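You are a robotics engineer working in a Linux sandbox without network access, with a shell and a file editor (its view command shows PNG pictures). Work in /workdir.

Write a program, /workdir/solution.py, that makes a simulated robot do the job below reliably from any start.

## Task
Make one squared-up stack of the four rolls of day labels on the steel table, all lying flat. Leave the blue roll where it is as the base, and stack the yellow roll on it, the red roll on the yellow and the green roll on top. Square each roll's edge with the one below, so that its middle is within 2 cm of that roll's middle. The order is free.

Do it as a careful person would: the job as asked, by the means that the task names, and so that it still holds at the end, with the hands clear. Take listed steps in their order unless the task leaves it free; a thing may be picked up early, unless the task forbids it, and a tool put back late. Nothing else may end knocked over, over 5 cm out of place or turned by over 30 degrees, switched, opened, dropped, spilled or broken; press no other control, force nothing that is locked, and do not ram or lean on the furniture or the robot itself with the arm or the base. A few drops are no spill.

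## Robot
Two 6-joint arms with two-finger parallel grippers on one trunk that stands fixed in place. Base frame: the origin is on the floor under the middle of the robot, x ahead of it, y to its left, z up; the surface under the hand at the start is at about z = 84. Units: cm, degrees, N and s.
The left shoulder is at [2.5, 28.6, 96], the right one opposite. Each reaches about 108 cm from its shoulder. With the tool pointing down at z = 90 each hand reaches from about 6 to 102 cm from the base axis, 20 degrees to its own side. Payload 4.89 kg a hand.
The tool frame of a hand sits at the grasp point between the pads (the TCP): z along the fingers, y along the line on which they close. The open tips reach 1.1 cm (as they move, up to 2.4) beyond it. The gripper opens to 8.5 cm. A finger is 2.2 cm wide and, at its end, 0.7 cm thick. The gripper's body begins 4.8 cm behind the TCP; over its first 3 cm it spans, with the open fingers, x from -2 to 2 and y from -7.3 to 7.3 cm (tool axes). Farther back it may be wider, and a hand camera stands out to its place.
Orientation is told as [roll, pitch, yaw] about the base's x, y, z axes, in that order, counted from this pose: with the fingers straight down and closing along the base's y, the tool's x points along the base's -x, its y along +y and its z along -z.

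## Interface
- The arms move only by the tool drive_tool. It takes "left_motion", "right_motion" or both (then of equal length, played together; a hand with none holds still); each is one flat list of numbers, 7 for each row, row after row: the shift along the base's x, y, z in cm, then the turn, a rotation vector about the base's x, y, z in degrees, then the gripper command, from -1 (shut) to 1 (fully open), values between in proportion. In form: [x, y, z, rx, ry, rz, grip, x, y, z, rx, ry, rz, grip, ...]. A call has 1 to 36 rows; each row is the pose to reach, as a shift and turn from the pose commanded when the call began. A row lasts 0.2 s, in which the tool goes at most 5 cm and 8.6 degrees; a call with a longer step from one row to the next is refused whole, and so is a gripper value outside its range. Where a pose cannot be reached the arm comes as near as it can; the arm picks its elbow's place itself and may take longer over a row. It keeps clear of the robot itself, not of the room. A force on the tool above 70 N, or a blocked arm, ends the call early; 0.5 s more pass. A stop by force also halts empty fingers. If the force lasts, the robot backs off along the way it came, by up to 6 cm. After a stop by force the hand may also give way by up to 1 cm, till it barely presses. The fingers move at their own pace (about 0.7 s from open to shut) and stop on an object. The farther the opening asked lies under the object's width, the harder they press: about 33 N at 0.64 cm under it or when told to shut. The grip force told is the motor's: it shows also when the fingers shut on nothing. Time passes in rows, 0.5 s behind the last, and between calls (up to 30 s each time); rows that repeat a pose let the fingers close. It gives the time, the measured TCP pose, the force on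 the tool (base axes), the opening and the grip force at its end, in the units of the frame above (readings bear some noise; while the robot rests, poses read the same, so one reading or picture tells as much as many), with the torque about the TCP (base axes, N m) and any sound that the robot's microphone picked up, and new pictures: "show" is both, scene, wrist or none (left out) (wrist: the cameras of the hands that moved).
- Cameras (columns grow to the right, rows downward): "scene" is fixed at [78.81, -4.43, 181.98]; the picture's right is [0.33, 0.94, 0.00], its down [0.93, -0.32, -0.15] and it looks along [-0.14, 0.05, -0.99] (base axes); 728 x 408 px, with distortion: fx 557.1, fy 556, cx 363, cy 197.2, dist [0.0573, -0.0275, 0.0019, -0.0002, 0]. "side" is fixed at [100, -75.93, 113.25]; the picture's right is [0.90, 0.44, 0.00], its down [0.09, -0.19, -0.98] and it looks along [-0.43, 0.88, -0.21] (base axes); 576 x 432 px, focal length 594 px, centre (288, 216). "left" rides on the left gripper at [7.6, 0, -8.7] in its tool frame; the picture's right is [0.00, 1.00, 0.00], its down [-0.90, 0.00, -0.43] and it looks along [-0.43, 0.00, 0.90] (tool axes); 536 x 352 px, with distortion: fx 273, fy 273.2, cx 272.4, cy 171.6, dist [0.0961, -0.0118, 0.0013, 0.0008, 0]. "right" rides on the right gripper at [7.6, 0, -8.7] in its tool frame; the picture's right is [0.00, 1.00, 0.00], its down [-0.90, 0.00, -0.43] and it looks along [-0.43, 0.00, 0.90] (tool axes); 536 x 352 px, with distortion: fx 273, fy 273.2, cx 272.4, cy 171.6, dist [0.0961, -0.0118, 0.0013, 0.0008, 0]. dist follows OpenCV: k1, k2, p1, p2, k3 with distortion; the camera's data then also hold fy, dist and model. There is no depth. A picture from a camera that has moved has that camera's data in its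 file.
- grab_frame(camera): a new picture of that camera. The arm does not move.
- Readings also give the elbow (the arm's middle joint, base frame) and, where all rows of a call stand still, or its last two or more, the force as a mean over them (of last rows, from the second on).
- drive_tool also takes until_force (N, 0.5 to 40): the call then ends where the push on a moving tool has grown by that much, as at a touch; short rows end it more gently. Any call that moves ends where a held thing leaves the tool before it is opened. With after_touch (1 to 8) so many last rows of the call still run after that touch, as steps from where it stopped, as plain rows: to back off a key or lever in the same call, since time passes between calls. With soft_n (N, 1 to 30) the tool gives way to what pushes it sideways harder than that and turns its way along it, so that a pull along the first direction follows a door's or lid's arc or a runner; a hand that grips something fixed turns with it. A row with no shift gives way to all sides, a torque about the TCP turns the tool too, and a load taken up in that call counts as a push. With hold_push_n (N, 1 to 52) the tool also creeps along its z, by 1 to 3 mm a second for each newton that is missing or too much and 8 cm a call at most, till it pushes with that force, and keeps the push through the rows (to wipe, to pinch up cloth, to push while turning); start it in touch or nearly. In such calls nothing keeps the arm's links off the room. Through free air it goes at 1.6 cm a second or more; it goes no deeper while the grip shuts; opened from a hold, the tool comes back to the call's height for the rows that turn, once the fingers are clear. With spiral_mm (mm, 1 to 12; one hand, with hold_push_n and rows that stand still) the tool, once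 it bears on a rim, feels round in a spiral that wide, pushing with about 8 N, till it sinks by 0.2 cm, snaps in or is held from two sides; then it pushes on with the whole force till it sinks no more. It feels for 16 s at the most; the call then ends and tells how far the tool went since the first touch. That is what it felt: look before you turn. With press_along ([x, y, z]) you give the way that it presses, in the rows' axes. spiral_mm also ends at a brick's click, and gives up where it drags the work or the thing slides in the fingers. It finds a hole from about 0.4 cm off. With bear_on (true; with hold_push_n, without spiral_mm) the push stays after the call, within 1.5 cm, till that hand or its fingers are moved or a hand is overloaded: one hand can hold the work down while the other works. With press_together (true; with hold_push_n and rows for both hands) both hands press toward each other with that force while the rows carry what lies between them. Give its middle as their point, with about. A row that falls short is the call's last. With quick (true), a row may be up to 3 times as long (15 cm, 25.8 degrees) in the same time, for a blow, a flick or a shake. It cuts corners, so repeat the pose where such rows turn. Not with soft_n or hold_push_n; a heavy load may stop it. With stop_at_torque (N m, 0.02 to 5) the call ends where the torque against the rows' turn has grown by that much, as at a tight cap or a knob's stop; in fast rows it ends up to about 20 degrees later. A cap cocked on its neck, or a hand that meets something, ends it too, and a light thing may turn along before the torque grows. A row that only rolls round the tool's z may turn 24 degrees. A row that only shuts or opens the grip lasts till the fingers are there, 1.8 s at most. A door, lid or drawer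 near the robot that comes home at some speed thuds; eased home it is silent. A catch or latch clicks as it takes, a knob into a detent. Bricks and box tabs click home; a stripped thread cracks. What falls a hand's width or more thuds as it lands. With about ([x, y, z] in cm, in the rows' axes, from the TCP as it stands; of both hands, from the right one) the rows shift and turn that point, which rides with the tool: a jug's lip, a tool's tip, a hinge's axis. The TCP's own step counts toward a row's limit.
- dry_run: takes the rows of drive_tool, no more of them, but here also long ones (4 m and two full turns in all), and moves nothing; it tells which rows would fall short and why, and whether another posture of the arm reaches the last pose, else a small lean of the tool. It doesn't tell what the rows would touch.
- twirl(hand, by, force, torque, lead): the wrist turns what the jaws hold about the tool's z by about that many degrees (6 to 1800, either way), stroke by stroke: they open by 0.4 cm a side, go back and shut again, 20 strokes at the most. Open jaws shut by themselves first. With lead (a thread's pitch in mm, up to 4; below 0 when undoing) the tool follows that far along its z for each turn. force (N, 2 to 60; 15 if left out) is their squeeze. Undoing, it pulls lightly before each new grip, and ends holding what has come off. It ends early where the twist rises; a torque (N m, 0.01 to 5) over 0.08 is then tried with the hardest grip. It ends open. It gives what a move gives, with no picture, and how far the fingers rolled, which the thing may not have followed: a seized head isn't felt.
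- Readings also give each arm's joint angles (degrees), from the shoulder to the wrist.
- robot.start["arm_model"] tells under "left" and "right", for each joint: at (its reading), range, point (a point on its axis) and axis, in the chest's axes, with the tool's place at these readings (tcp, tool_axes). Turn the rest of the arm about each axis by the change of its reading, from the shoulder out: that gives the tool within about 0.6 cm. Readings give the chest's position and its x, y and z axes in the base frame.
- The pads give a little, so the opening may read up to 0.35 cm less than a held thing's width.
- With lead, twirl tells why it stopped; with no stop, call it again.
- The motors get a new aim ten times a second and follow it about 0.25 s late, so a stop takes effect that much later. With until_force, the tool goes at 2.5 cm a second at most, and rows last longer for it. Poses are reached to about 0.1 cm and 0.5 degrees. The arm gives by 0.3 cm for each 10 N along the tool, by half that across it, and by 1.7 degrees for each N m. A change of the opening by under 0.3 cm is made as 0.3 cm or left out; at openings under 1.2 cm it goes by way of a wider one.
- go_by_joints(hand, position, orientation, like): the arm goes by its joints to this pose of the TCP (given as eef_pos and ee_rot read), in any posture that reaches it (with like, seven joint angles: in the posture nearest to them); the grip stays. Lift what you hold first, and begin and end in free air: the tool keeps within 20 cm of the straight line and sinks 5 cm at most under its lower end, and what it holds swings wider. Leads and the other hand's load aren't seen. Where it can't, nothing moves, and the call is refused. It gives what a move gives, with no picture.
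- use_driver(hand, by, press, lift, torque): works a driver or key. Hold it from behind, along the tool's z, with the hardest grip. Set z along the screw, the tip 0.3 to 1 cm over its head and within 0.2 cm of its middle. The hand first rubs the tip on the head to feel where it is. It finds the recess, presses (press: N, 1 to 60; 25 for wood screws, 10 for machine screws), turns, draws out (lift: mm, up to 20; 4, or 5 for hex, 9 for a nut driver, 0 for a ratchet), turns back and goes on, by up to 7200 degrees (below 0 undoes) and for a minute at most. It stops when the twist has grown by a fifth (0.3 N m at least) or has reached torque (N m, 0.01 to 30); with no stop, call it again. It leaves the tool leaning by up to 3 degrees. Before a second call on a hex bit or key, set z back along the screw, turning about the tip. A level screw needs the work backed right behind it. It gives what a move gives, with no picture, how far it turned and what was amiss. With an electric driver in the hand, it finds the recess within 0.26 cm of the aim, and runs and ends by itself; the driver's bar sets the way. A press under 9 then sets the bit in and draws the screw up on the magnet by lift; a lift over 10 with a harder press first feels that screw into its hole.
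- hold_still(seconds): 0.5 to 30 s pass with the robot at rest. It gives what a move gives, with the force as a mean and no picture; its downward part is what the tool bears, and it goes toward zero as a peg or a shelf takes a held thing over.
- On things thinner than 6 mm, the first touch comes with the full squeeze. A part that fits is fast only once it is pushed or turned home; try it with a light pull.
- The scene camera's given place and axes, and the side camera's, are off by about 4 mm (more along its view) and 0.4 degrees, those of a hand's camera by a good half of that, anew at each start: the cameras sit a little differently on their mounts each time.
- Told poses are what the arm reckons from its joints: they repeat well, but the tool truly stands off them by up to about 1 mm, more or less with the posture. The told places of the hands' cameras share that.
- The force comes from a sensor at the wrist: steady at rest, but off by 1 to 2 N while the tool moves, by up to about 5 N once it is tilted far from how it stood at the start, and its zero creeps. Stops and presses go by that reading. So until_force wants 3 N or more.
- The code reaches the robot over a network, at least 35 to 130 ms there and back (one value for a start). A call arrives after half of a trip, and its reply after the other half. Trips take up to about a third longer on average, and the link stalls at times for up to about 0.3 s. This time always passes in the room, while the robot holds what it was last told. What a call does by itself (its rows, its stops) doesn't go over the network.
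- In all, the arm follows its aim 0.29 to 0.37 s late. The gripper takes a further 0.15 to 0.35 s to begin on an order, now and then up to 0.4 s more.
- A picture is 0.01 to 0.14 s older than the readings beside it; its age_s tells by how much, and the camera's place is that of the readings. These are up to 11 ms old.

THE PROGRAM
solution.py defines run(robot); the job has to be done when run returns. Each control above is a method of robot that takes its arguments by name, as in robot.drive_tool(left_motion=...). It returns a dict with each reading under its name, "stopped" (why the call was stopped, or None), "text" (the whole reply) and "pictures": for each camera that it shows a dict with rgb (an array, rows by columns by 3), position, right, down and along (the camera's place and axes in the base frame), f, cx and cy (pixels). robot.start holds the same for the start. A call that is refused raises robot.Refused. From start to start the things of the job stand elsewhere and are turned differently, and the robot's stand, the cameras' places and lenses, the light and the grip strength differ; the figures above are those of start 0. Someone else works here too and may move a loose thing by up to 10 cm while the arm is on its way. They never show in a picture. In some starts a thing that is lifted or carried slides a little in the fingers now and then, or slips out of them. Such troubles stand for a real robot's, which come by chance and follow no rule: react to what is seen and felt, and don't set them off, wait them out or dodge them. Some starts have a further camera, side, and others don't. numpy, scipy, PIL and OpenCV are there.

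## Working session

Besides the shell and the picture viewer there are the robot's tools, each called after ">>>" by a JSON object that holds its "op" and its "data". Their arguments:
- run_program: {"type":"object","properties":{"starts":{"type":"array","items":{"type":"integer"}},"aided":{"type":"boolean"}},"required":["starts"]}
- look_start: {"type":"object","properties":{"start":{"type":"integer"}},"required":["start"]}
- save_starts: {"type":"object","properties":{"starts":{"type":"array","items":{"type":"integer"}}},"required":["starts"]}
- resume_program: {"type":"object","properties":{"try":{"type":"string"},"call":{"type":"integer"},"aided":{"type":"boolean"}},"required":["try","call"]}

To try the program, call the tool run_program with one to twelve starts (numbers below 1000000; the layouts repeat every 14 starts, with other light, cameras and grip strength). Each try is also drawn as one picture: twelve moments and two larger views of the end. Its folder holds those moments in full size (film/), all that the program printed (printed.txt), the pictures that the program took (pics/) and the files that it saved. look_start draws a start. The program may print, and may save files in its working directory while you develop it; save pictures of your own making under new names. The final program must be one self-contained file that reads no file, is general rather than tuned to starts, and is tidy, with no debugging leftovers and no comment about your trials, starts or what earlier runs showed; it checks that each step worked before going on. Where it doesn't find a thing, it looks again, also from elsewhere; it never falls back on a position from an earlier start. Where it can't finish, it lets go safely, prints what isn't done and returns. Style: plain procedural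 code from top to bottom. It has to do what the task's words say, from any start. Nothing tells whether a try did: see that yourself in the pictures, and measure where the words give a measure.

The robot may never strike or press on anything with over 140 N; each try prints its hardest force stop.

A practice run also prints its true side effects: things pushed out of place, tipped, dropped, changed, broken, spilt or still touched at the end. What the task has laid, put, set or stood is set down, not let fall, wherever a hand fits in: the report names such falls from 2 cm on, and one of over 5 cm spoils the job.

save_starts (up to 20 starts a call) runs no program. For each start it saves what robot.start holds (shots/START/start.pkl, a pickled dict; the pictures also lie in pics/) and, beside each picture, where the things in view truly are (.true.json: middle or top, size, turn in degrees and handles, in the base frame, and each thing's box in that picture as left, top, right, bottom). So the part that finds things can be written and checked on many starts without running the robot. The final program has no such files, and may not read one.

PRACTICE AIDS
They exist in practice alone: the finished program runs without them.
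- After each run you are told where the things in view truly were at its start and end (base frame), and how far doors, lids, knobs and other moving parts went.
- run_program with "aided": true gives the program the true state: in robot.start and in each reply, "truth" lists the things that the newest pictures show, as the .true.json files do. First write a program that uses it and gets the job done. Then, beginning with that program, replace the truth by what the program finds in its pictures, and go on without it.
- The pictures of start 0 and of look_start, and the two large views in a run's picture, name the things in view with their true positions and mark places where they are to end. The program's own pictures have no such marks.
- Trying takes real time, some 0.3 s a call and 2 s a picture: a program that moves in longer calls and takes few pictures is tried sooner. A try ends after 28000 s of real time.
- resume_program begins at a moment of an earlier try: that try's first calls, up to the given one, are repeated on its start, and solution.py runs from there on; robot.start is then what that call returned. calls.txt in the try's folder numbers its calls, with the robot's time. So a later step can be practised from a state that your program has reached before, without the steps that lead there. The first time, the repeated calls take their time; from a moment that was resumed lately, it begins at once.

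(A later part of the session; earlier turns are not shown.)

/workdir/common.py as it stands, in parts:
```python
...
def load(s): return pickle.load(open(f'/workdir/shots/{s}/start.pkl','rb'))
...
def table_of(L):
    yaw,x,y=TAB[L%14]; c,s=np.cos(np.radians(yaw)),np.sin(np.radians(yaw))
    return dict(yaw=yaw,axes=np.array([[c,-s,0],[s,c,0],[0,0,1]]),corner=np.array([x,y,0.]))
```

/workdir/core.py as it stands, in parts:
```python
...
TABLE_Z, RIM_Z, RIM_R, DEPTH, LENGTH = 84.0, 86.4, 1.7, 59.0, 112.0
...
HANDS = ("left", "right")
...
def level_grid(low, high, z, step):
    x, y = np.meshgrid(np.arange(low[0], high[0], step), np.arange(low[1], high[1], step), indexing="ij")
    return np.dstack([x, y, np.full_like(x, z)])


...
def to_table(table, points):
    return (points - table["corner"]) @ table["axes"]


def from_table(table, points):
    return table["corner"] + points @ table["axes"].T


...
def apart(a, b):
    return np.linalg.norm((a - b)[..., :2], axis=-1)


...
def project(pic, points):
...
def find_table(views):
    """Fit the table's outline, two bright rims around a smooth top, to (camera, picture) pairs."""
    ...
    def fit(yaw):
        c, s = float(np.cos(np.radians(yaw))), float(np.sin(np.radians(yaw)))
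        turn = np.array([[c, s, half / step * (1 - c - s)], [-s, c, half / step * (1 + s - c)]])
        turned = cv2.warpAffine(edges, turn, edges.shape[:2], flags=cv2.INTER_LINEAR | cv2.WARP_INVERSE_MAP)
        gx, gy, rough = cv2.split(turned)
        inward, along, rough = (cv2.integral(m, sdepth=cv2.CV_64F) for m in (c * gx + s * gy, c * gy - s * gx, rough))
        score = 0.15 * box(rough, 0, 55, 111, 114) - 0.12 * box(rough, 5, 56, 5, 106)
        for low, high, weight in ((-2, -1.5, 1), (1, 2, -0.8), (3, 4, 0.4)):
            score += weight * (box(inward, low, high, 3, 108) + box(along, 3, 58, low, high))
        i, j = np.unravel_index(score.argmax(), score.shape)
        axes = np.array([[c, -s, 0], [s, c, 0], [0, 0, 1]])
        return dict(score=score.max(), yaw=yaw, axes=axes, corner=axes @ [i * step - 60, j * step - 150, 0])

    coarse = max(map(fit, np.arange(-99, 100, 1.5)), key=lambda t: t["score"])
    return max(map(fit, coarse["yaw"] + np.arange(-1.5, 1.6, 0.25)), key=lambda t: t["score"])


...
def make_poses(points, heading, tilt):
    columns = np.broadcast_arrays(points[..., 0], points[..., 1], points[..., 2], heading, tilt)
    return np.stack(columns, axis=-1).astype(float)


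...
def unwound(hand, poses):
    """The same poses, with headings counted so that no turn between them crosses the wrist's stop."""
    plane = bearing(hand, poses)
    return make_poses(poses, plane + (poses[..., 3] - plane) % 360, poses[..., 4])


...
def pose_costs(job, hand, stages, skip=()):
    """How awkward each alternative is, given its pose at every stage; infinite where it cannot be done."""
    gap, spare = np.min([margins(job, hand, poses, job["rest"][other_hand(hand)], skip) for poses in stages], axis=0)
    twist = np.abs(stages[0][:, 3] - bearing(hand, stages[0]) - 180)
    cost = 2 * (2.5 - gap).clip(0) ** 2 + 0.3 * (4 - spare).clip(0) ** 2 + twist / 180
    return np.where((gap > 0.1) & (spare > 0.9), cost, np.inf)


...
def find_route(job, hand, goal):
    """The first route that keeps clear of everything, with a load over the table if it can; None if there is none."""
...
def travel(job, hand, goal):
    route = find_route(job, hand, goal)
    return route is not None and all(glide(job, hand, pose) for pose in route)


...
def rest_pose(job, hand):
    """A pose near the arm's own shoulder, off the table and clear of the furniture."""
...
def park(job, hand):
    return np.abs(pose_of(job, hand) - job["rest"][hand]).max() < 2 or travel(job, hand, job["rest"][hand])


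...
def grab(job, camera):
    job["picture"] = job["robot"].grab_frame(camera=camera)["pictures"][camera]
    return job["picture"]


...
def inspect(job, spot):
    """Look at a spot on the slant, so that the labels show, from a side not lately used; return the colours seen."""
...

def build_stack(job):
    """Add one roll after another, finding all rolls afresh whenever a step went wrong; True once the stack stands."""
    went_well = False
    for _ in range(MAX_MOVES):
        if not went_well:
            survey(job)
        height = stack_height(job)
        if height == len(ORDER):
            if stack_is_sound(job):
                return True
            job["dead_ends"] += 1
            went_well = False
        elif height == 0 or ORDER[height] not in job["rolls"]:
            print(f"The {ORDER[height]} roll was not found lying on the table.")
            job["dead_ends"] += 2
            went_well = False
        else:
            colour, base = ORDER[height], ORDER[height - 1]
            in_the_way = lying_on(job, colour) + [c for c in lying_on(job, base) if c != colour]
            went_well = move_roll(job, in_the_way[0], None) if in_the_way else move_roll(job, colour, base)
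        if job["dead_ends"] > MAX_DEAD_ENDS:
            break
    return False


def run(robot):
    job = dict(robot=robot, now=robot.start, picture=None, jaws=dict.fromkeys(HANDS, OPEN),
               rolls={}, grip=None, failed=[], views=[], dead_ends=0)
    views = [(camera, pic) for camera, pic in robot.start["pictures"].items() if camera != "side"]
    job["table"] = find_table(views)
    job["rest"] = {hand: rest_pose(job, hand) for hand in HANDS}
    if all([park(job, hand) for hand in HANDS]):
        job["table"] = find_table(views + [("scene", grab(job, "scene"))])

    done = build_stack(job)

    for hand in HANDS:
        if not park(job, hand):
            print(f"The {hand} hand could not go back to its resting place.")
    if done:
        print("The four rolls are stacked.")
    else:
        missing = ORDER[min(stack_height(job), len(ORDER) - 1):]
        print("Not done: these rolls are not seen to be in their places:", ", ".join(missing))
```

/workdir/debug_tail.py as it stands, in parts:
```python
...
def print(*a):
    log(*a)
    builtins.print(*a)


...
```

>>> {"op": "run_program", "data": {"starts": [75,76,77,78,79,80,81,82,83,84,85,86], "aided": true}}

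```text
start 75: the program ran to its end; ended at 337 s after 138 calls; force stops 0; side effects: none; picture: runs/017_start75/film.png
truly, at the start (base frame, cm): tuesday label roll middle [83.0, -41.3, 85.3], turned -153.0 degrees; monday label roll middle [89.2, -29.1, 85.3], turned -150.0 degrees; wednesday label roll middle [62.2, 10.4, 85.3], turned 25.0 degrees; friday label roll middle [103.3, 4.2, 85.3], turned 118.0 degrees
truly, at the end (base frame, cm): tuesday label roll middle [89.1, -29.1, 88.0], turned -178.0 degrees; monday label roll middle [89.2, -29.1, 85.3], turned -150.0 degrees; wednesday label roll middle [89.2, -29.1, 90.7], turned 59.0 degrees; friday label roll middle [89.2, -29.2, 93.4], turned 70.0 degrees
The yellow roll slipped out of the fingers.
The red roll slipped out of the fingers.
The green roll slipped out of the fingers.
The four rolls are stacked.

start 76: the program ran to its end; ended at 170 s after 67 calls; force stops 0; side effects: none; picture: runs/017_start76/film.png
truly, at the start (base frame, cm): tuesday label roll middle [70.2, -30.9, 85.3], turned 174.0 degrees; monday label roll middle [87.7, 11.7, 85.3], turned 90.0 degrees; wednesday label roll middle [80.2, 1.8, 85.3], turned -86.0 degrees; friday label roll middle [97.2, 14.6, 85.3], turned 180.0 degrees
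truly, at the end (base frame, cm): tuesday label roll middle [87.7, 11.7, 88.0], turned -171.0 degrees; monday label roll middle [87.7, 11.7, 85.3], turned 90.0 degrees; wednesday label roll middle [87.6, 11.7, 90.7], turned -112.0 degrees; friday label roll middle [87.7, 11.8, 93.4], turned -136.0 degrees
The four rolls are stacked.

start 77: the program ran to its end; ended at 170 s after 67 calls; force stops 0; side effects: none; picture: runs/017_start77/film.png
truly, at the start (base frame, cm): tuesday label roll middle [80.4, -47.8, 85.3], turned -2.0 degrees; monday label roll middle [74.6, 10.0, 85.3], turned 161.0 degrees; wednesday label roll middle [93.2, 15.4, 85.3], turned 32.0 degrees; friday label roll middle [103.2, -26.9, 85.3], turned 99.0 degrees
truly, at the end (base frame, cm): tuesday label roll middle [74.6, 10.0, 88.0], turned -52.0 degrees; monday label roll middle [74.6, 10.0, 85.3], turned 161.0 degrees; wednesday label roll middle [74.6, 10.0, 90.7], turned 11.0 degrees; friday label roll middle [74.5, 9.8, 93.4], turned 120.0 degrees
The four rolls are stacked.

start 78: the program ran to its end; ended at 163 s after 67 calls; force stops 0; side effects: none; picture: runs/017_start78/film.png
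truly, at the start (base frame, cm): tuesday label roll middle [82.8, -42.4, 85.3], turned -30.0 degrees; monday label roll middle [76.9, 12.5, 85.3], turned 43.0 degrees; wednesday label roll middle [96.2, 27.3, 85.3], turned 91.0 degrees; friday label roll middle [93.3, 4.6, 85.3], turned 166.0 degrees
truly, at the end (base frame, cm): tuesday label roll middle [76.9, 12.5, 88.0], turned -9.0 degrees; monday label roll middle [76.9, 12.5, 85.3], turned 43.0 degrees; wednesday label roll middle [76.9, 12.5, 90.7], turned 71.0 degrees; friday label roll middle [77.0, 12.6, 93.4], turned -154.0 degrees
The four rolls are stacked.

start 79: the program ran to its end; ended at 165 s after 65 calls; force stops 0; side effects: none; picture: runs/017_start79/film.png
truly, at the start (base frame, cm): tuesday label roll middle [69.1, -33.3, 85.3], turned -116.0 degrees; monday label roll middle [70.5, -9.2, 85.3], turned 124.0 degrees; wednesday label roll middle [77.1, 14.2, 85.3], turned 93.0 degrees; friday label roll middle [97.4, -14.0, 85.3], turned 19.0 degrees
truly, at the end (base frame, cm): tuesday label roll middle [70.5, -9.2, 88.0], turned -115.0 degrees; monday label roll middle [70.5, -9.2, 85.3], turned 124.0 degrees; wednesday label roll middle [70.4, -9.2, 90.7], turned 98.0 degrees; friday label roll middle [70.5, -9.3, 93.4], turned 49.0 degrees
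The four rolls are stacked.

start 80: the program ran to its end; ended at 205 s after 84 calls; force stops 0; side effects: none; picture: runs/017_start80/film.png
truly, at the start (base frame, cm): tuesday label roll middle [81.4, -24.1, 85.3], turned -84.0 degrees; monday label roll middle [64.4, 4.4, 85.3], turned -121.0 degrees; wednesday label roll middle [80.5, 43.0, 85.3], turned 64.0 degrees; friday label roll middle [82.7, 16.5, 85.3], turned -77.0 degrees
truly, at the end (base frame, cm): tuesday label roll middle [64.4, 4.4, 88.0], turned -75.0 degrees; monday label roll middle [64.4, 4.4, 85.3], turned -121.0 degrees; wednesday label roll middle [64.4, 4.4, 90.7], turned -11.0 degrees; friday label roll middle [64.4, 4.4, 93.4], turned -68.0 degrees
truly, parts that move: dishwasher lift door slides from 0 (shut) to 440 (open) mm: 0 at the start, 0 to 0 on the way, 0 at the end
The green roll slipped out of the fingers.
The four rolls are stacked.

start 81: the program ran to its end; ended at 152 s after 62 calls; force stops 0; side effects: none; picture: runs/017_start81/film.png
truly, at the start (base frame, cm): tuesday label roll middle [79.1, -40.1, 85.3], turned -94.0 degrees; monday label roll middle [89.9, -26.7, 85.3], turned -132.0 degrees; wednesday label roll middle [78.5, 10.4, 85.3], turned 66.0 degrees; friday label roll middle [92.9, 4.8, 85.3], turned 124.0 degrees
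truly, at the end (base frame, cm): tuesday label roll middle [89.9, -26.8, 88.0], turned -124.0 degrees; monday label roll middle [89.9, -26.7, 85.3], turned -132.0 degrees; wednesday label roll middle [90.0, -26.8, 90.7], turned 67.0 degrees; friday label roll middle [90.0, -26.8, 93.4], turned 114.0 degrees
The four rolls are stacked.

start 82: the program ran to its end; ended at 155 s after 63 calls; force stops 0; side effects: none; picture: runs/017_start82/film.png
truly, at the start (base frame, cm): tuesday label roll middle [56.0, 35.4, 85.3], turned 40.0 degrees; monday label roll middle [81.0, 23.8, 85.3], turned 109.0 degrees; wednesday label roll middle [61.8, 49.6, 85.3], turned 14.0 degrees; friday label roll middle [99.9, 30.2, 85.3], turned -148.0 degrees
truly, at the end (base frame, cm): tuesday label roll middle [81.1, 23.7, 88.0], turned 99.0 degrees; monday label roll middle [81.0, 23.8, 85.3], turned 109.0 degrees; wednesday label roll middle [81.1, 23.8, 90.7], turned 45.0 degrees; friday label roll middle [81.1, 23.8, 93.4], turned -178.0 degrees
The four rolls are stacked.

start 83: the program ran to its end; ended at 220 s after 85 calls; force stops 0; side effects: none; picture: runs/017_start83/film.png
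truly, at the start (base frame, cm): tuesday label roll middle [63.8, -24.4, 85.3], turned -155.0 degrees; monday label roll middle [95.2, -18.6, 85.3], turned 164.0 degrees; wednesday label roll middle [63.2, 10.9, 85.3], turned 167.0 degrees; friday label roll middle [105.3, 10.8, 85.3], turned 58.0 degrees
truly, at the end (base frame, cm): tuesday label roll middle [95.2, -18.6, 88.0], turned 168.0 degrees; monday label roll middle [95.2, -18.6, 85.3], turned 164.0 degrees; wednesday label roll middle [95.2, -18.5, 90.7], turned -177.0 degrees; friday label roll middle [95.2, -18.5, 93.4], turned -24.0 degrees
The four rolls are stacked.

start 84: the program ran to its end; ended at 256 s after 101 calls; force stops 0; side effects: none; picture: runs/017_start84/film.png
truly, at the start (base frame, cm): tuesday label roll middle [63.8, -27.5, 85.3], turned 143.0 degrees; monday label roll middle [79.4, -18.0, 85.3], turned 107.0 degrees; wednesday label roll middle [86.3, 24.1, 85.3], turned -33.0 degrees; friday label roll middle [78.4, -0.4, 85.3], turned 28.0 degrees
truly, at the end (base frame, cm): tuesday label roll middle [79.3, -18.0, 88.0], turned 78.0 degrees; monday label roll middle [79.4, -18.0, 85.3], turned 107.0 degrees; wednesday label roll middle [79.3, -18.0, 90.7], turned -40.0 degrees; friday label roll middle [79.3, -17.9, 93.4], turned 26.0 degrees
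The red roll slipped out of the fingers.
The green roll slipped out of the fingers.
The four rolls are stacked.

start 85: the program ran to its end; ended at 314 s after 117 calls; force stops 0; side effects: none; picture: runs/017_start85/film.png
truly, at the start (base frame, cm): tuesday label roll middle [25.1, -70.6, 85.3], turned 25.0 degrees; monday label roll middle [39.0, -47.0, 85.3], turned 138.0 degrees; wednesday label roll middle [65.6, -27.3, 85.3], turned 157.0 degrees; friday label roll middle [58.2, -73.5, 85.3], turned 1.0 degrees; dishwasher lift door middle [96.1, 3.6, 112.1], slid to 0.0 (shut 0.0, open 44.0)
truly, at the end (base frame, cm): tuesday label roll middle [39.0, -47.0, 88.0], turned 55.0 degrees; monday label roll middle [39.0, -47.0, 85.3], turned 138.0 degrees; wednesday label roll middle [39.0, -47.0, 90.7], turned 170.0 degrees; friday label roll middle [39.0, -47.1, 93.4], turned 27.0 degrees
truly, parts that move: dishwasher lift door slides from 0 (shut) to 440 (open) mm: 0 at the start, 0 to 0 on the way, 0 at the end
The yellow roll slipped out of the fingers.
The red roll slipped out of the fingers.
The four rolls are stacked.

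start 86: the program ran to its end; ended at 150 s after 64 calls; force stops 0; side effects: none; picture: runs/017_start86/film.png
truly, at the start (base frame, cm): tuesday label roll middle [76.5, -32.1, 85.3], turned -110.0 degrees; monday label roll middle [97.9, -12.1, 85.3], turned -114.0 degrees; wednesday label roll middle [70.9, 12.6, 85.3], turned 32.0 degrees; friday label roll middle [90.3, -36.6, 85.3], turned 134.0 degrees
truly, at the end (base frame, cm): tuesday label roll middle [97.8, -12.1, 88.0], turned -119.0 degrees; monday label roll middle [97.9, -12.1, 85.3], turned -114.0 degrees; wednesday label roll middle [97.7, -12.1, 90.7], turned 33.0 degrees; friday label roll middle [97.6, -12.1, 93.4], turned 137.0 degrees
The four rolls are stacked.
```

>>> {"op": "save_starts", "data": {"starts": [200,201,202,203,204,205,206,207,208,209,210,211,212,213,214,215,216,217,218,219]}}

```text
shots/200: start.pkl, pics/000_scene.true.json, pics/000_right.true.json, pics/000_left.true.json, pics/000_side.true.json
shots/201: start.pkl, pics/000_scene.true.json, pics/000_right.true.json, pics/000_left.true.json, pics/000_side.true.json
shots/202: start.pkl, pics/000_scene.true.json, pics/000_right.true.json, pics/000_left.true.json, pics/000_side.true.json
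shots/203: start.pkl, pics/000_scene.true.json, pics/000_right.true.json, pics/000_left.true.json, pics/000_side.true.json
shots/204: start.pkl, pics/000_scene.true.json, pics/000_right.true.json, pics/000_left.true.json, pics/000_side.true.json
shots/205: start.pkl, pics/000_scene.true.json, pics/000_right.true.json, pics/000_left.true.json, pics/000_side.true.json
shots/206: start.pkl, pics/000_scene.true.json, pics/000_right.true.json, pics/000_left.true.json, pics/000_side.true.json
shots/207: start.pkl, pics/000_scene.true.json, pics/000_right.true.json, pics/000_left.true.json, pics/000_side.true.json
shots/208: start.pkl, pics/000_scene.true.json, pics/000_right.true.json, pics/000_left.true.json, pics/000_side.true.json
shots/209: start.pkl, pics/000_scene.true.json, pics/000_right.true.json, pics/000_left.true.json, pics/000_side.true.json
shots/210: start.pkl, pics/000_scene.true.json, pics/000_right.true.json, pics/000_left.true.json, pics/000_side.true.json
shots/211: start.pkl, pics/000_scene.true.json, pics/000_right.true.json, pics/000_left.true.json, pics/000_side.true.json
shots/212: start.pkl, pics/000_scene.true.json, pics/000_right.true.json, pics/000_left.true.json, pics/000_side.true.json
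shots/213: start.pkl, pics/000_scene.true.json, pics/000_right.true.json, pics/000_left.true.json, pics/000_side.true.json
shots/214: start.pkl, pics/000_scene.true.json, pics/000_right.true.json, pics/000_left.true.json, pics/000_side.true.json
shots/215: start.pkl, pics/000_scene.true.json, pics/000_right.true.json, pics/000_left.true.json, pics/000_side.true.json
shots/216: start.pkl, pics/000_scene.true.json, pics/000_right.true.json, pics/000_left.true.json, pics/000_side.true.json
shots/217: start.pkl, pics/000_scene.true.json, pics/000_right.true.json, pics/000_left.true.json, pics/000_side.true.json
shots/218: start.pkl, pics/000_scene.true.json, pics/000_right.true.json, pics/000_left.true.json, pics/000_side.true.json
shots/219: start.pkl, pics/000_scene.true.json, pics/000_right.true.json, pics/000_left.true.json, pics/000_side.true.json
```

>>> {"op": "save_starts", "data": {"starts": [220,221,222,223,224,225,226,227,228,229,230,231,232,233,234,235,236,237,238,239]}}

```text
shots/220: start.pkl, pics/000_scene.true.json, pics/000_right.true.json, pics/000_left.true.json, pics/000_side.true.json
shots/221: start.pkl, pics/000_scene.true.json, pics/000_right.true.json, pics/000_left.true.json, pics/000_side.true.json
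shots/222: start.pkl, pics/000_scene.true.json, pics/000_right.true.json, pics/000_left.true.json, pics/000_side.true.json
shots/223: start.pkl, pics/000_scene.true.json, pics/000_right.true.json, pics/000_left.true.json, pics/000_side.true.json
shots/224: start.pkl, pics/000_scene.true.json, pics/000_right.true.json, pics/000_left.true.json, pics/000_side.true.json
shots/225: start.pkl, pics/000_scene.true.json, pics/000_right.true.json, pics/000_left.true.json, pics/000_side.true.json
shots/226: start.pkl, pics/000_scene.true.json, pics/000_right.true.json, pics/000_left.true.json, pics/000_side.true.json
shots/227: start.pkl, pics/000_scene.true.json, pics/000_right.true.json, pics/000_left.true.json, pics/000_side.true.json
shots/228: start.pkl, pics/000_scene.true.json, pics/000_right.true.json, pics/000_left.true.json, pics/000_side.true.json
shots/229: start.pkl, pics/000_scene.true.json, pics/000_right.true.json, pics/000_left.true.json, pics/000_side.true.json
shots/230: start.pkl, pics/000_scene.true.json, pics/000_right.true.json, pics/000_left.true.json, pics/000_side.true.json
shots/231: start.pkl, pics/000_scene.true.json, pics/000_right.true.json, pics/000_left.true.json, pics/000_side.true.json
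shots/232: start.pkl, pics/000_scene.true.json, pics/000_right.true.json, pics/000_left.true.json, pics/000_side.true.json
shots/233: start.pkl, pics/000_scene.true.json, pics/000_right.true.json, pics/000_left.true.json, pics/000_side.true.json
shots/234: start.pkl, pics/000_scene.true.json, pics/000_right.true.json, pics/000_left.true.json, pics/000_side.true.json
shots/235: start.pkl, pics/000_scene.true.json, pics/000_right.true.json, pics/000_left.true.json, pics/000_side.true.json
shots/236: start.pkl, pics/000_scene.true.json, pics/000_right.true.json, pics/000_left.true.json, pics/000_side.true.json
shots/237: start.pkl, pics/000_scene.true.json, pics/000_right.true.json, pics/000_left.true.json, pics/000_side.true.json
shots/238: start.pkl, pics/000_scene.true.json, pics/000_right.true.json, pics/000_left.true.json, pics/000_side.true.json
shots/239: start.pkl, pics/000_scene.true.json, pics/000_right.true.json, pics/000_left.true.json, pics/000_side.true.json
```

>>> {"op": "save_starts", "data": {"starts": [240,241,242,243,244,245,246,247,248,249,250,251,252,253,254,255,256,257,258,259]}}

```text
shots/240: start.pkl, pics/000_scene.true.json, pics/000_right.true.json, pics/000_left.true.json, pics/000_side.true.json
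shots/241: start.pkl, pics/000_scene.true.json, pics/000_right.true.json, pics/000_left.true.json, pics/000_side.true.json
shots/242: start.pkl, pics/000_scene.true.json, pics/000_right.true.json, pics/000_left.true.json, pics/000_side.true.json
shots/243: start.pkl, pics/000_scene.true.json, pics/000_right.true.json, pics/000_left.true.json, pics/000_side.true.json
shots/244: start.pkl, pics/000_scene.true.json, pics/000_right.true.json, pics/000_left.true.json, pics/000_side.true.json
shots/245: start.pkl, pics/000_scene.true.json, pics/000_right.true.json, pics/000_left.true.json, pics/000_side.true.json
shots/246: start.pkl, pics/000_scene.true.json, pics/000_right.true.json, pics/000_left.true.json, pics/000_side.true.json
shots/247: start.pkl, pics/000_scene.true.json, pics/000_right.true.json, pics/000_left.true.json, pics/000_side.true.json
shots/248: start.pkl, pics/000_scene.true.json, pics/000_right.true.json, pics/000_left.true.json, pics/000_side.true.json
shots/249: start.pkl, pics/000_scene.true.json, pics/000_right.true.json, pics/000_left.true.json, pics/000_side.true.json
shots/250: start.pkl, pics/000_scene.true.json, pics/000_right.true.json, pics/000_left.true.json, pics/000_side.true.json
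shots/251: start.pkl, pics/000_scene.true.json, pics/000_right.true.json, pics/000_left.true.json, pics/000_side.true.json
shots/252: start.pkl, pics/000_scene.true.json, pics/000_right.true.json, pics/000_left.true.json, pics/000_side.true.json
shots/253: start.pkl, pics/000_scene.true.json, pics/000_right.true.json, pics/000_left.true.json, pics/000_side.true.json
shots/254: start.pkl, pics/000_scene.true.json, pics/000_right.true.json, pics/000_left.true.json, pics/000_side.true.json
shots/255: start.pkl, pics/000_scene.true.json, pics/000_right.true.json, pics/000_left.true.json, pics/000_side.true.json
shots/256: start.pkl, pics/000_scene.true.json, pics/000_right.true.json, pics/000_left.true.json, pics/000_side.true.json
shots/257: start.pkl, pics/000_scene.true.json, pics/000_right.true.json, pics/000_left.true.json, pics/000_side.true.json
shots/258: start.pkl, pics/000_scene.true.json, pics/000_right.true.json, pics/000_left.true.json, pics/000_side.true.json
shots/259: start.pkl, pics/000_scene.true.json, pics/000_right.true.json, pics/000_left.true.json, pics/000_side.true.json
```

>>> {"op": "save_starts", "data": {"starts": [260,261,262,263,264,265,266,267,268,269,270,271,272,273,274,275,276,277,278,279]}}

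```text
shots/260: start.pkl, pics/000_scene.true.json, pics/000_right.true.json, pics/000_left.true.json, pics/000_side.true.json
shots/261: start.pkl, pics/000_scene.true.json, pics/000_right.true.json, pics/000_left.true.json, pics/000_side.true.json
shots/262: start.pkl, pics/000_scene.true.json, pics/000_right.true.json, pics/000_left.true.json, pics/000_side.true.json
shots/263: start.pkl, pics/000_scene.true.json, pics/000_right.true.json, pics/000_left.true.json, pics/000_side.true.json
shots/264: start.pkl, pics/000_scene.true.json, pics/000_right.true.json, pics/000_left.true.json, pics/000_side.true.json
shots/265: start.pkl, pics/000_scene.true.json, pics/000_right.true.json, pics/000_left.true.json, pics/000_side.true.json
shots/266: start.pkl, pics/000_scene.true.json, pics/000_right.true.json, pics/000_left.true.json, pics/000_side.true.json
shots/267: start.pkl, pics/000_scene.true.json, pics/000_right.true.json, pics/000_left.true.json, pics/000_side.true.json
shots/268: start.pkl, pics/000_scene.true.json, pics/000_right.true.json, pics/000_left.true.json, pics/000_side.true.json
shots/269: start.pkl, pics/000_scene.true.json, pics/000_right.true.json, pics/000_left.true.json, pics/000_side.true.json
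shots/270: start.pkl, pics/000_scene.true.json, pics/000_right.true.json, pics/000_left.true.json, pics/000_side.true.json
shots/271: start.pkl, pics/000_scene.true.json, pics/000_right.true.json, pics/000_left.true.json, pics/000_side.true.json
shots/272: start.pkl, pics/000_scene.true.json, pics/000_right.true.json, pics/000_left.true.json, pics/000_side.true.json
shots/273: start.pkl, pics/000_scene.true.json, pics/000_right.true.json, pics/000_left.true.json, pics/000_side.true.json
shots/274: start.pkl, pics/000_scene.true.json, pics/000_right.true.json, pics/000_left.true.json, pics/000_side.true.json
shots/275: start.pkl, pics/000_scene.true.json, pics/000_right.true.json, pics/000_left.true.json, pics/000_side.true.json
shots/276: start.pkl, pics/000_scene.true.json, pics/000_right.true.json, pics/000_left.true.json, pics/000_side.true.json
shots/277: start.pkl, pics/000_scene.true.json, pics/000_right.true.json, pics/000_left.true.json, pics/000_side.true.json
shots/278: start.pkl, pics/000_scene.true.json, pics/000_right.true.json, pics/000_left.true.json, pics/000_side.true.json
shots/279: start.pkl, pics/000_scene.true.json, pics/000_right.true.json, pics/000_left.true.json, pics/000_side.true.json
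```

```bash
cd /workdir && cat > t11.py <<'EOF'
import sys,time,numpy as np,core as S
from common import load,truth,table_of
np.set_printoptions(suppress=True,precision=1,linewidth=200)
for s in range(int(sys.argv[1]),int(sys.argv[2])):
    st=load(s); t0=time.process_time()
    views=[(c,p) for c,p in st['pictures'].items() if c!='side']
    T=S.find_table(views); R=table_of(s)
    pts=np.array([[0,0,0],[0,112,0],[59,0,0],[59,112,0.]])
    err=np.abs(S.to_table(R,S.from_table(T,pts))-pts).max()
    job=dict(table=T,rolls={},grip=None,now=st,failed=[])
    job['rest']={h:S.rest_pose(job,h) for h in S.HANDS}
    routes=[S.find_route(job,h,job['rest'][h]) for h in S.HANDS]
    print(s,s%14,f"err {err:.1f} score {T['score']:.0f}",[r and len(r) for r in routes],f"bright {st['pictures']['scene']['rgb'].mean():.0f} t {time.process_time()-t0:.1f}",'BAD' if err>2 or None in routes else '',flush=True)
EOF
(OMP_NUM_THREADS=1 python3 t11.py 200 240 > t11a.txt 2>&1 &); OMP_NUM_THREADS=1 python3 t11.py 240 280 > t11b.txt 2>&1; sleep 15; cat t11a.txt t11b.txt | sort -k4 -n | tail -15; cat t11a.txt t11b.txt | wc -l; grep BAD t11?.txt
```

```text
266 0 err 1.0 score 1073 [1, 1] bright 137 t 5.1 
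267 1 err 1.0 score 1584 [1, 1] bright 106 t 5.0 
268 2 err 1.0 score 1364 [1, 1] bright 104 t 6.6 
273 7 err 1.0 score 1480 [1, 1] bright 146 t 5.8 
248 10 err 1.1 score 1251 [1, 1] bright 128 t 4.8 
272 6 err 1.1 score 1764 [1, 1] bright 121 t 5.8 
229 5 err 1.3 score 1689 [1, 1] bright 131 t 6.0 
241 3 err 1.3 score 1443 [1, 1] bright 108 t 5.9 
254 2 err 1.3 score 1630 [1, 1] bright 116 t 6.2 
264 12 err 1.3 score 1188 [1, 1] bright 97 t 5.8 
236 12 err 1.5 score 933 [1, 1] bright 114 t 4.4 
278 12 err 1.5 score 1060 [1, 1] bright 118 t 5.5 
220 10 err 1.7 score 1292 [1, 1] bright 122 t 4.7 
257 5 err 2.3 score 1425 [1, 1] bright 115 t 5.1 BAD
270 4 err 2.7 score 770 [1, 1] bright 127 t 6.6 BAD
80
t11b.txt:257 5 err 2.3 score 1425 [1, 1] bright 115 t 5.1 BAD
t11b.txt:270 4 err 2.7 score 770 [1, 1] bright 127 t 6.6 BAD
```

```bash
cd /workdir && python3 - <<'EOF'
import numpy as np,os,cv2
from common import load,table_of
import core as S
rows=[]
for s in sorted(map(int,os.listdir('shots'))):
    P=load(s)['pictures']
    for c in ('left','right'):
        im=P[c]['rgb'].astype(float); top=im[:200]
        m=top.mean((0,1)); f=im[300:350,5:60].mean()
        g=cv2.cvtColor(P[c]['rgb'],cv2.COLOR_RGB2GRAY).astype(float)
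        noise=np.median(np.abs(cv2.Laplacian(g,cv2.CV_64F)))
        rows.append((s,c,m.mean(),m[0]/m[2],m[1]/(m[0]+m[2])*2,noise,(top.min(2)>250).mean()))
for k,n in ((2,'bright'),(3,'r/b'),(4,'g'),(5,'noise'),(6,'sat')):
    r=sorted(rows,key=lambda x:x[k]); print(n,[(x[0],x[1][0],round(x[k],2)) for x in r[:4]+r[-4:]])
ims=[]
for s in (257,270):
    st=load(s); T=S.find_table([(c,p) for c,p in st['pictures'].items() if c!='side']); print(s,T['corner'],T['yaw'],table_of(s)['corner'])
    p=st['pictures']['scene']; im=p['rgb'][...,::-1].copy()
    for TT,col in ((T,(0,0,255)),(table_of(s),(0,255,0))):
        pts=np.array([[0,b,86.4] for b in range(0,113,4)]+[[a,0,86.4] for a in range(0,60,4)])
        u,v=S.project(p,S.from_table(TT,pts))
        for a,b in zip(u,v): cv2.circle(im,(int(a),int(b)),1,col,-1)
    ims.append(cv2.resize(im,(728,408)))
cv2.imwrite('pics/m.png',np.hstack(ims))
EOF
```

```text
bright [(205, 'r', np.float64(80.39)), (228, 'l', np.float64(81.34)), (217, 'r', np.float64(82.16)), (205, 'l', np.float64(85.41)), (236, 'l', np.float64(156.78)), (56, 'l', np.float64(158.99)), (250, 'l', np.float64(160.38)), (211, 'r', np.float64(161.51))]
r/b [(10, 'r', np.float64(1.01)), (262, 'r', np.float64(1.03)), (243, 'l', np.float64(1.03)), (253, 'r', np.float64(1.07)), (265, 'l', np.float64(1.46)), (249, 'l', np.float64(1.48)), (40, 'r', np.float64(1.49)), (259, 'l', np.float64(1.5))]
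g [(266, 'l', np.float64(1.0)), (1, 'l', np.float64(1.0)), (41, 'l', np.float64(1.0)), (267, 'l', np.float64(1.01)), (38, 'r', np.float64(1.09)), (18, 'r', np.float64(1.1)), (19, 'r', np.float64(1.1)), (218, 'r', np.float64(1.11))]
noise [(0, 'l', np.float64(2.0)), (3, 'l', np.float64(2.0)), (3, 'r', np.float64(2.0)), (5, 'l', np.float64(2.0)), (218, 'r', np.float64(6.0)), (239, 'l', np.float64(6.0)), (250, 'r', np.float64(6.0)), (265, 'r', np.float64(6.0))]
sat [(0, 'l', np.float64(0.0)), (0, 'r', np.float64(0.0)), (1, 'l', np.float64(0.0)), (1, 'r', np.float64(0.0)), (15, 'l', np.float64(0.03)), (229, 'l', np.float64(0.03)), (211, 'r', np.float64(0.05)), (250, 'l', np.float64(0.07))]
257 [ 53.78194789 -55.20871381   0.        ] -0.75 [ 55.  -53.7   0. ]
270 [ 54.05723476 -50.9736733    0.        ] -0.5 [ 55.  -53.7   0. ]
```

View /workdir/pics/m.png

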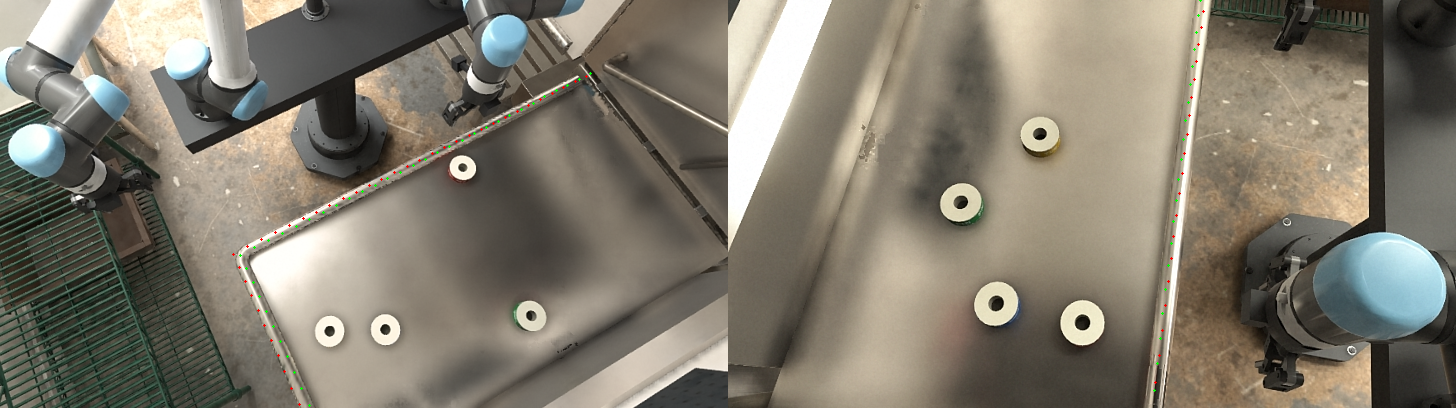

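```bash
cd /workdir && cat > t12.py <<'EOF'
import sys,os,inspect,numpy as np,core as S
from common import load,truth,table_of
src=inspect.getsource(S.find_table).replace("return dict(score=score.max(),","return dict(map=score, ij=(i,j), score=score.max(),").replace("np.arange(-99, 100, 1.5)","YAW + np.array([0.])")
exec(src,S.__dict__)
out=[]
for s in sorted(map(int,os.listdir('shots'))):
    st=load(s); R=table_of(s); S.YAW=R['yaw']
    T=S.find_table([(c,p) for c,p in st['pictures'].items() if c!='side'])
    m=T['map'].copy(); i,j=T['ij']; m[:,max(0,j-10):j+11]=-1e9
    i2,j2=np.unravel_index(m.argmax(),m.shape)
    out.append((round(float(T['score']-m.max())),s,s%14,round(float(T['score'])),(j2-j)*0.5,S.to_table(R,T['corner'])[:2].round(1)))
for o in sorted(out,key=lambda o:o[0])[:16]: print(o)
EOF
python3 t12.py
```

```text
(2, 270, 4, 770, np.float64(5.5), array([-0.9,  2.7]))
(23, 266, 0, 1073, np.float64(-5.5), array([-1. ,  0.2]))
(36, 230, 6, 824, np.float64(5.5), array([ 0. , -0.3]))
(70, 239, 1, 957, np.float64(7.0), array([-0.1, -0.7]))
(73, 4, 4, 1106, np.float64(5.5), array([ 0. , -0.8]))
(78, 200, 4, 1419, np.float64(6.0), array([-0.5,  0.2]))
(84, 206, 10, 1136, np.float64(5.5), array([0. , 0.2]))
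(94, 228, 4, 1199, np.float64(-5.5), array([-1. ,  0.2]))
(105, 42, 0, 509, np.float64(6.0), array([-1.,  2.]))
(110, 258, 6, 1274, np.float64(-5.5), array([ 0. , -0.8]))
(119, 215, 5, 995, np.float64(5.5), array([-1. ,  0.7]))
(138, 26, 12, 968, np.float64(5.5), array([-0.5, -1.8]))
(139, 244, 6, 1184, np.float64(-5.5), array([-0.4, -0.3]))
(141, 32, 4, 1330, np.float64(5.5), array([-1.5, -1.2]))
(145, 208, 12, 1184, np.float64(5.5), array([-1. , -0.8]))
(157, 235, 11, 1338, np.float64(5.5), array([-0.5, -0.8]))
```

```bash
cd /workdir && cp core.py core_v12.py && python3 - <<'EOF'
s=open('core.py').read()
def rep(a,b,n=1):
    global s
    assert s.count(a)==n,(a,s.count(a))
    s=s.replace(a,b)
rep('''    views = [(camera, pic) for camera, pic in robot.start["pictures"].items() if camera != "side"]
    job["table"] = find_table(views)
    job["rest"] = {hand: rest_pose(job, hand) for hand in HANDS}
    if all([park(job, hand) for hand in HANDS]):
        job["table"] = find_table(views + [("scene", grab(job, "scene"))])

    done = build_stack(job)

''','''    locate_table(job)
    done = build_stack(job)
''')
rep('''def build_stack(job):''','''def locate_table(job):
    """Find the table in the first pictures, then again with the arms out of the way and a close look at its side rim."""
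    views = [(camera, pic) for camera, pic in job["now"]["pictures"].items() if camera != "side"]
    job["table"] = find_table(views)
    job["rest"] = {hand: rest_pose(job, hand) for hand in HANDS}
    for hand in HANDS:
        park(job, hand)
    views.append(("scene", grab(job, "scene")))
    for hand, pose in rim_views(job):
        if travel(job, hand, pose):
            views.append((hand, grab(job, hand)))
            break
    job["table"] = find_table(views)


def build_stack(job):''')
rep('''def locate_table(job):''','''def rim_views(job):
    """Hands and poses from which a camera looks down along the table's side rim, the easiest first."""
    places = from_table(job["table"], level_grid((10, 4), (36, 20), TABLE_Z + 26, 5.0)).reshape(-1, 3)
    poses = make_poses(places, job["table"]["yaw"] + 180, 10)
    choices = []
    for hand in HANDS:
        options = unwound(hand, poses)
        costs = pose_costs(job, hand, [options]) + apart(places, from_table(job["table"], np.array([30, 8, 0]))) / 5
        choices += [(cost, hand, pose) for cost, pose in zip(costs, options) if np.isfinite(cost)]
    return [choice[1:] for choice in sorted(choices, key=lambda choice: choice[0])[:3]]


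def locate_table(job):''')
open('core.py','w').write(s)
EOF
python3 - <<'EOF'
import numpy as np,sys
sys.path.insert(0,'/workdir')
import core as S
from common import table_of
np.set_printoptions(suppress=True,precision=1)
for L in (0,1,3,9,12):
    job=dict(table=table_of(L),rolls={},grip=None); job['rest']={h:S.rest_pose(job,h) for h in S.HANDS}
    print(L,job['rest'],[(h,p,S.to_table(job['table'],p[:3])) for h,p in S.rim_views(job)][:1])
EOF
```

```text
0 {'left': array([ 38. ,  28.6, 108. , 180. ,   0. ]), 'right': array([ 38. , -28.6, 108. , 180. ,   0. ])} [('right', array([ 80. , -39.7, 110. , 180. ,  10. ]), array([ 25.,   9., 110.]))]
1 {'left': array([ 38. ,  28.6, 108. , 180. ,   0. ]), 'right': array([ 31.5, -18.5, 108. , 200. ,   0. ])} [('right', array([ 25., -95., 110., 135.,  10.]), array([ 30.,   9., 110.]))]
3 {'left': array([ 38. ,  28.6, 108. , 180. ,   0. ]), 'right': array([ 38. , -28.6, 108. , 180. ,   0. ])} [('right', array([ 80. , -44.7, 110. , 180. ,  10. ]), array([ 25.,   9., 110.]))]
9 {'left': array([ 38. ,  28.6, 108. , 180. ,   0. ]), 'right': array([ 38. , -28.6, 108. , 180. ,   0. ])} [('right', array([ 80. , -44.7, 110. , 180. ,  10. ]), array([ 20.,   9., 110.]))]
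12 {'left': array([ 31.5,  18.5, 108. , 160. ,   0. ]), 'right': array([ 38. , -28.6, 108. , 180. ,   0. ])} [('left', array([ 81.1,  25.3, 110. , 225. ,  10. ]), array([ 20.,  19., 110.]))]
```

```bash
cd /workdir && ls && cat build.sh && diff core_v12.py core.py
```

```text
an.py
build.sh
common.py
core.py
core_v10.py
core_v11.py
core_v12.py
debug_tail.py
log.txt
mont.py
pics
rows.pkl
runs
shots
solution.py
start0
t1.py
t10.py
t11.py
t11a.txt
t11b.txt
t12.py
t2.py
t3.pkl
t3.py
t4.py
t5.py
t6.py
t7.py
t8.py
t8a.txt
t8b.txt
t9.py
t_plan.py
t_tab.py
t_vis.py
tools_list.py
v1.py
v2.py
vis.py
#!/bin/sh
# build.sh [mode]  -> solution.py = core + debug tail ; build.sh final -> core only
cd /workdir
if [ "$1" = final ]; then cp core.py solution.py; else cat core.py debug_tail.py | sed "s/@MODE@/$1/" > solution.py; fi
python3 -c "import ast;ast.parse(open('solution.py').read())"
984a985,1011
> def rim_views(job):
>     """Hands and poses from which a camera looks down along the table's side rim, the easiest first."""
>     places = from_table(job["table"], level_grid((10, 4), (36, 20), TABLE_Z + 26, 5.0)).reshape(-1, 3)
>     poses = make_poses(places, job["table"]["yaw"] + 180, 10)
>     choices = []
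>     for hand in HANDS:
>         options = unwound(hand, poses)
>         costs = pose_costs(job, hand, [options]) + apart(places, from_table(job["table"], np.array([30, 8, 0]))) / 5
>         choices += [(cost, hand, pose) for cost, pose in zip(costs, options) if np.isfinite(cost)]
>     return [choice[1:] for choice in sorted(choices, key=lambda choice: choice[0])[:3]]
> 
> 
> def locate_table(job):
>     """Find the table in the first pictures, then again with the arms out of the way and a close look at its side rim."""
>     views = [(camera, pic) for camera, pic in job["now"]["pictures"].items() if camera != "side"]
>     job["table"] = find_table(views)
>     job["rest"] = {hand: rest_pose(job, hand) for hand in HANDS}
>     for hand in HANDS:
>         park(job, hand)
>     views.append(("scene", grab(job, "scene")))
>     for hand, pose in rim_views(job):
>         if travel(job, hand, pose):
>             views.append((hand, grab(job, hand)))
>             break
>     job["table"] = find_table(views)
> 
> 
1013,1018c1040
<     views = [(camera, pic) for camera, pic in robot.start["pictures"].items() if camera != "side"]
<     job["table"] = find_table(views)
<     job["rest"] = {hand: rest_pose(job, hand) for hand in HANDS}
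<     if all([park(job, hand) for hand in HANDS]):
<         job["table"] = find_table(views + [("scene", grab(job, "scene"))])
< 
---
>     locate_table(job)
1020d1041
< 
```

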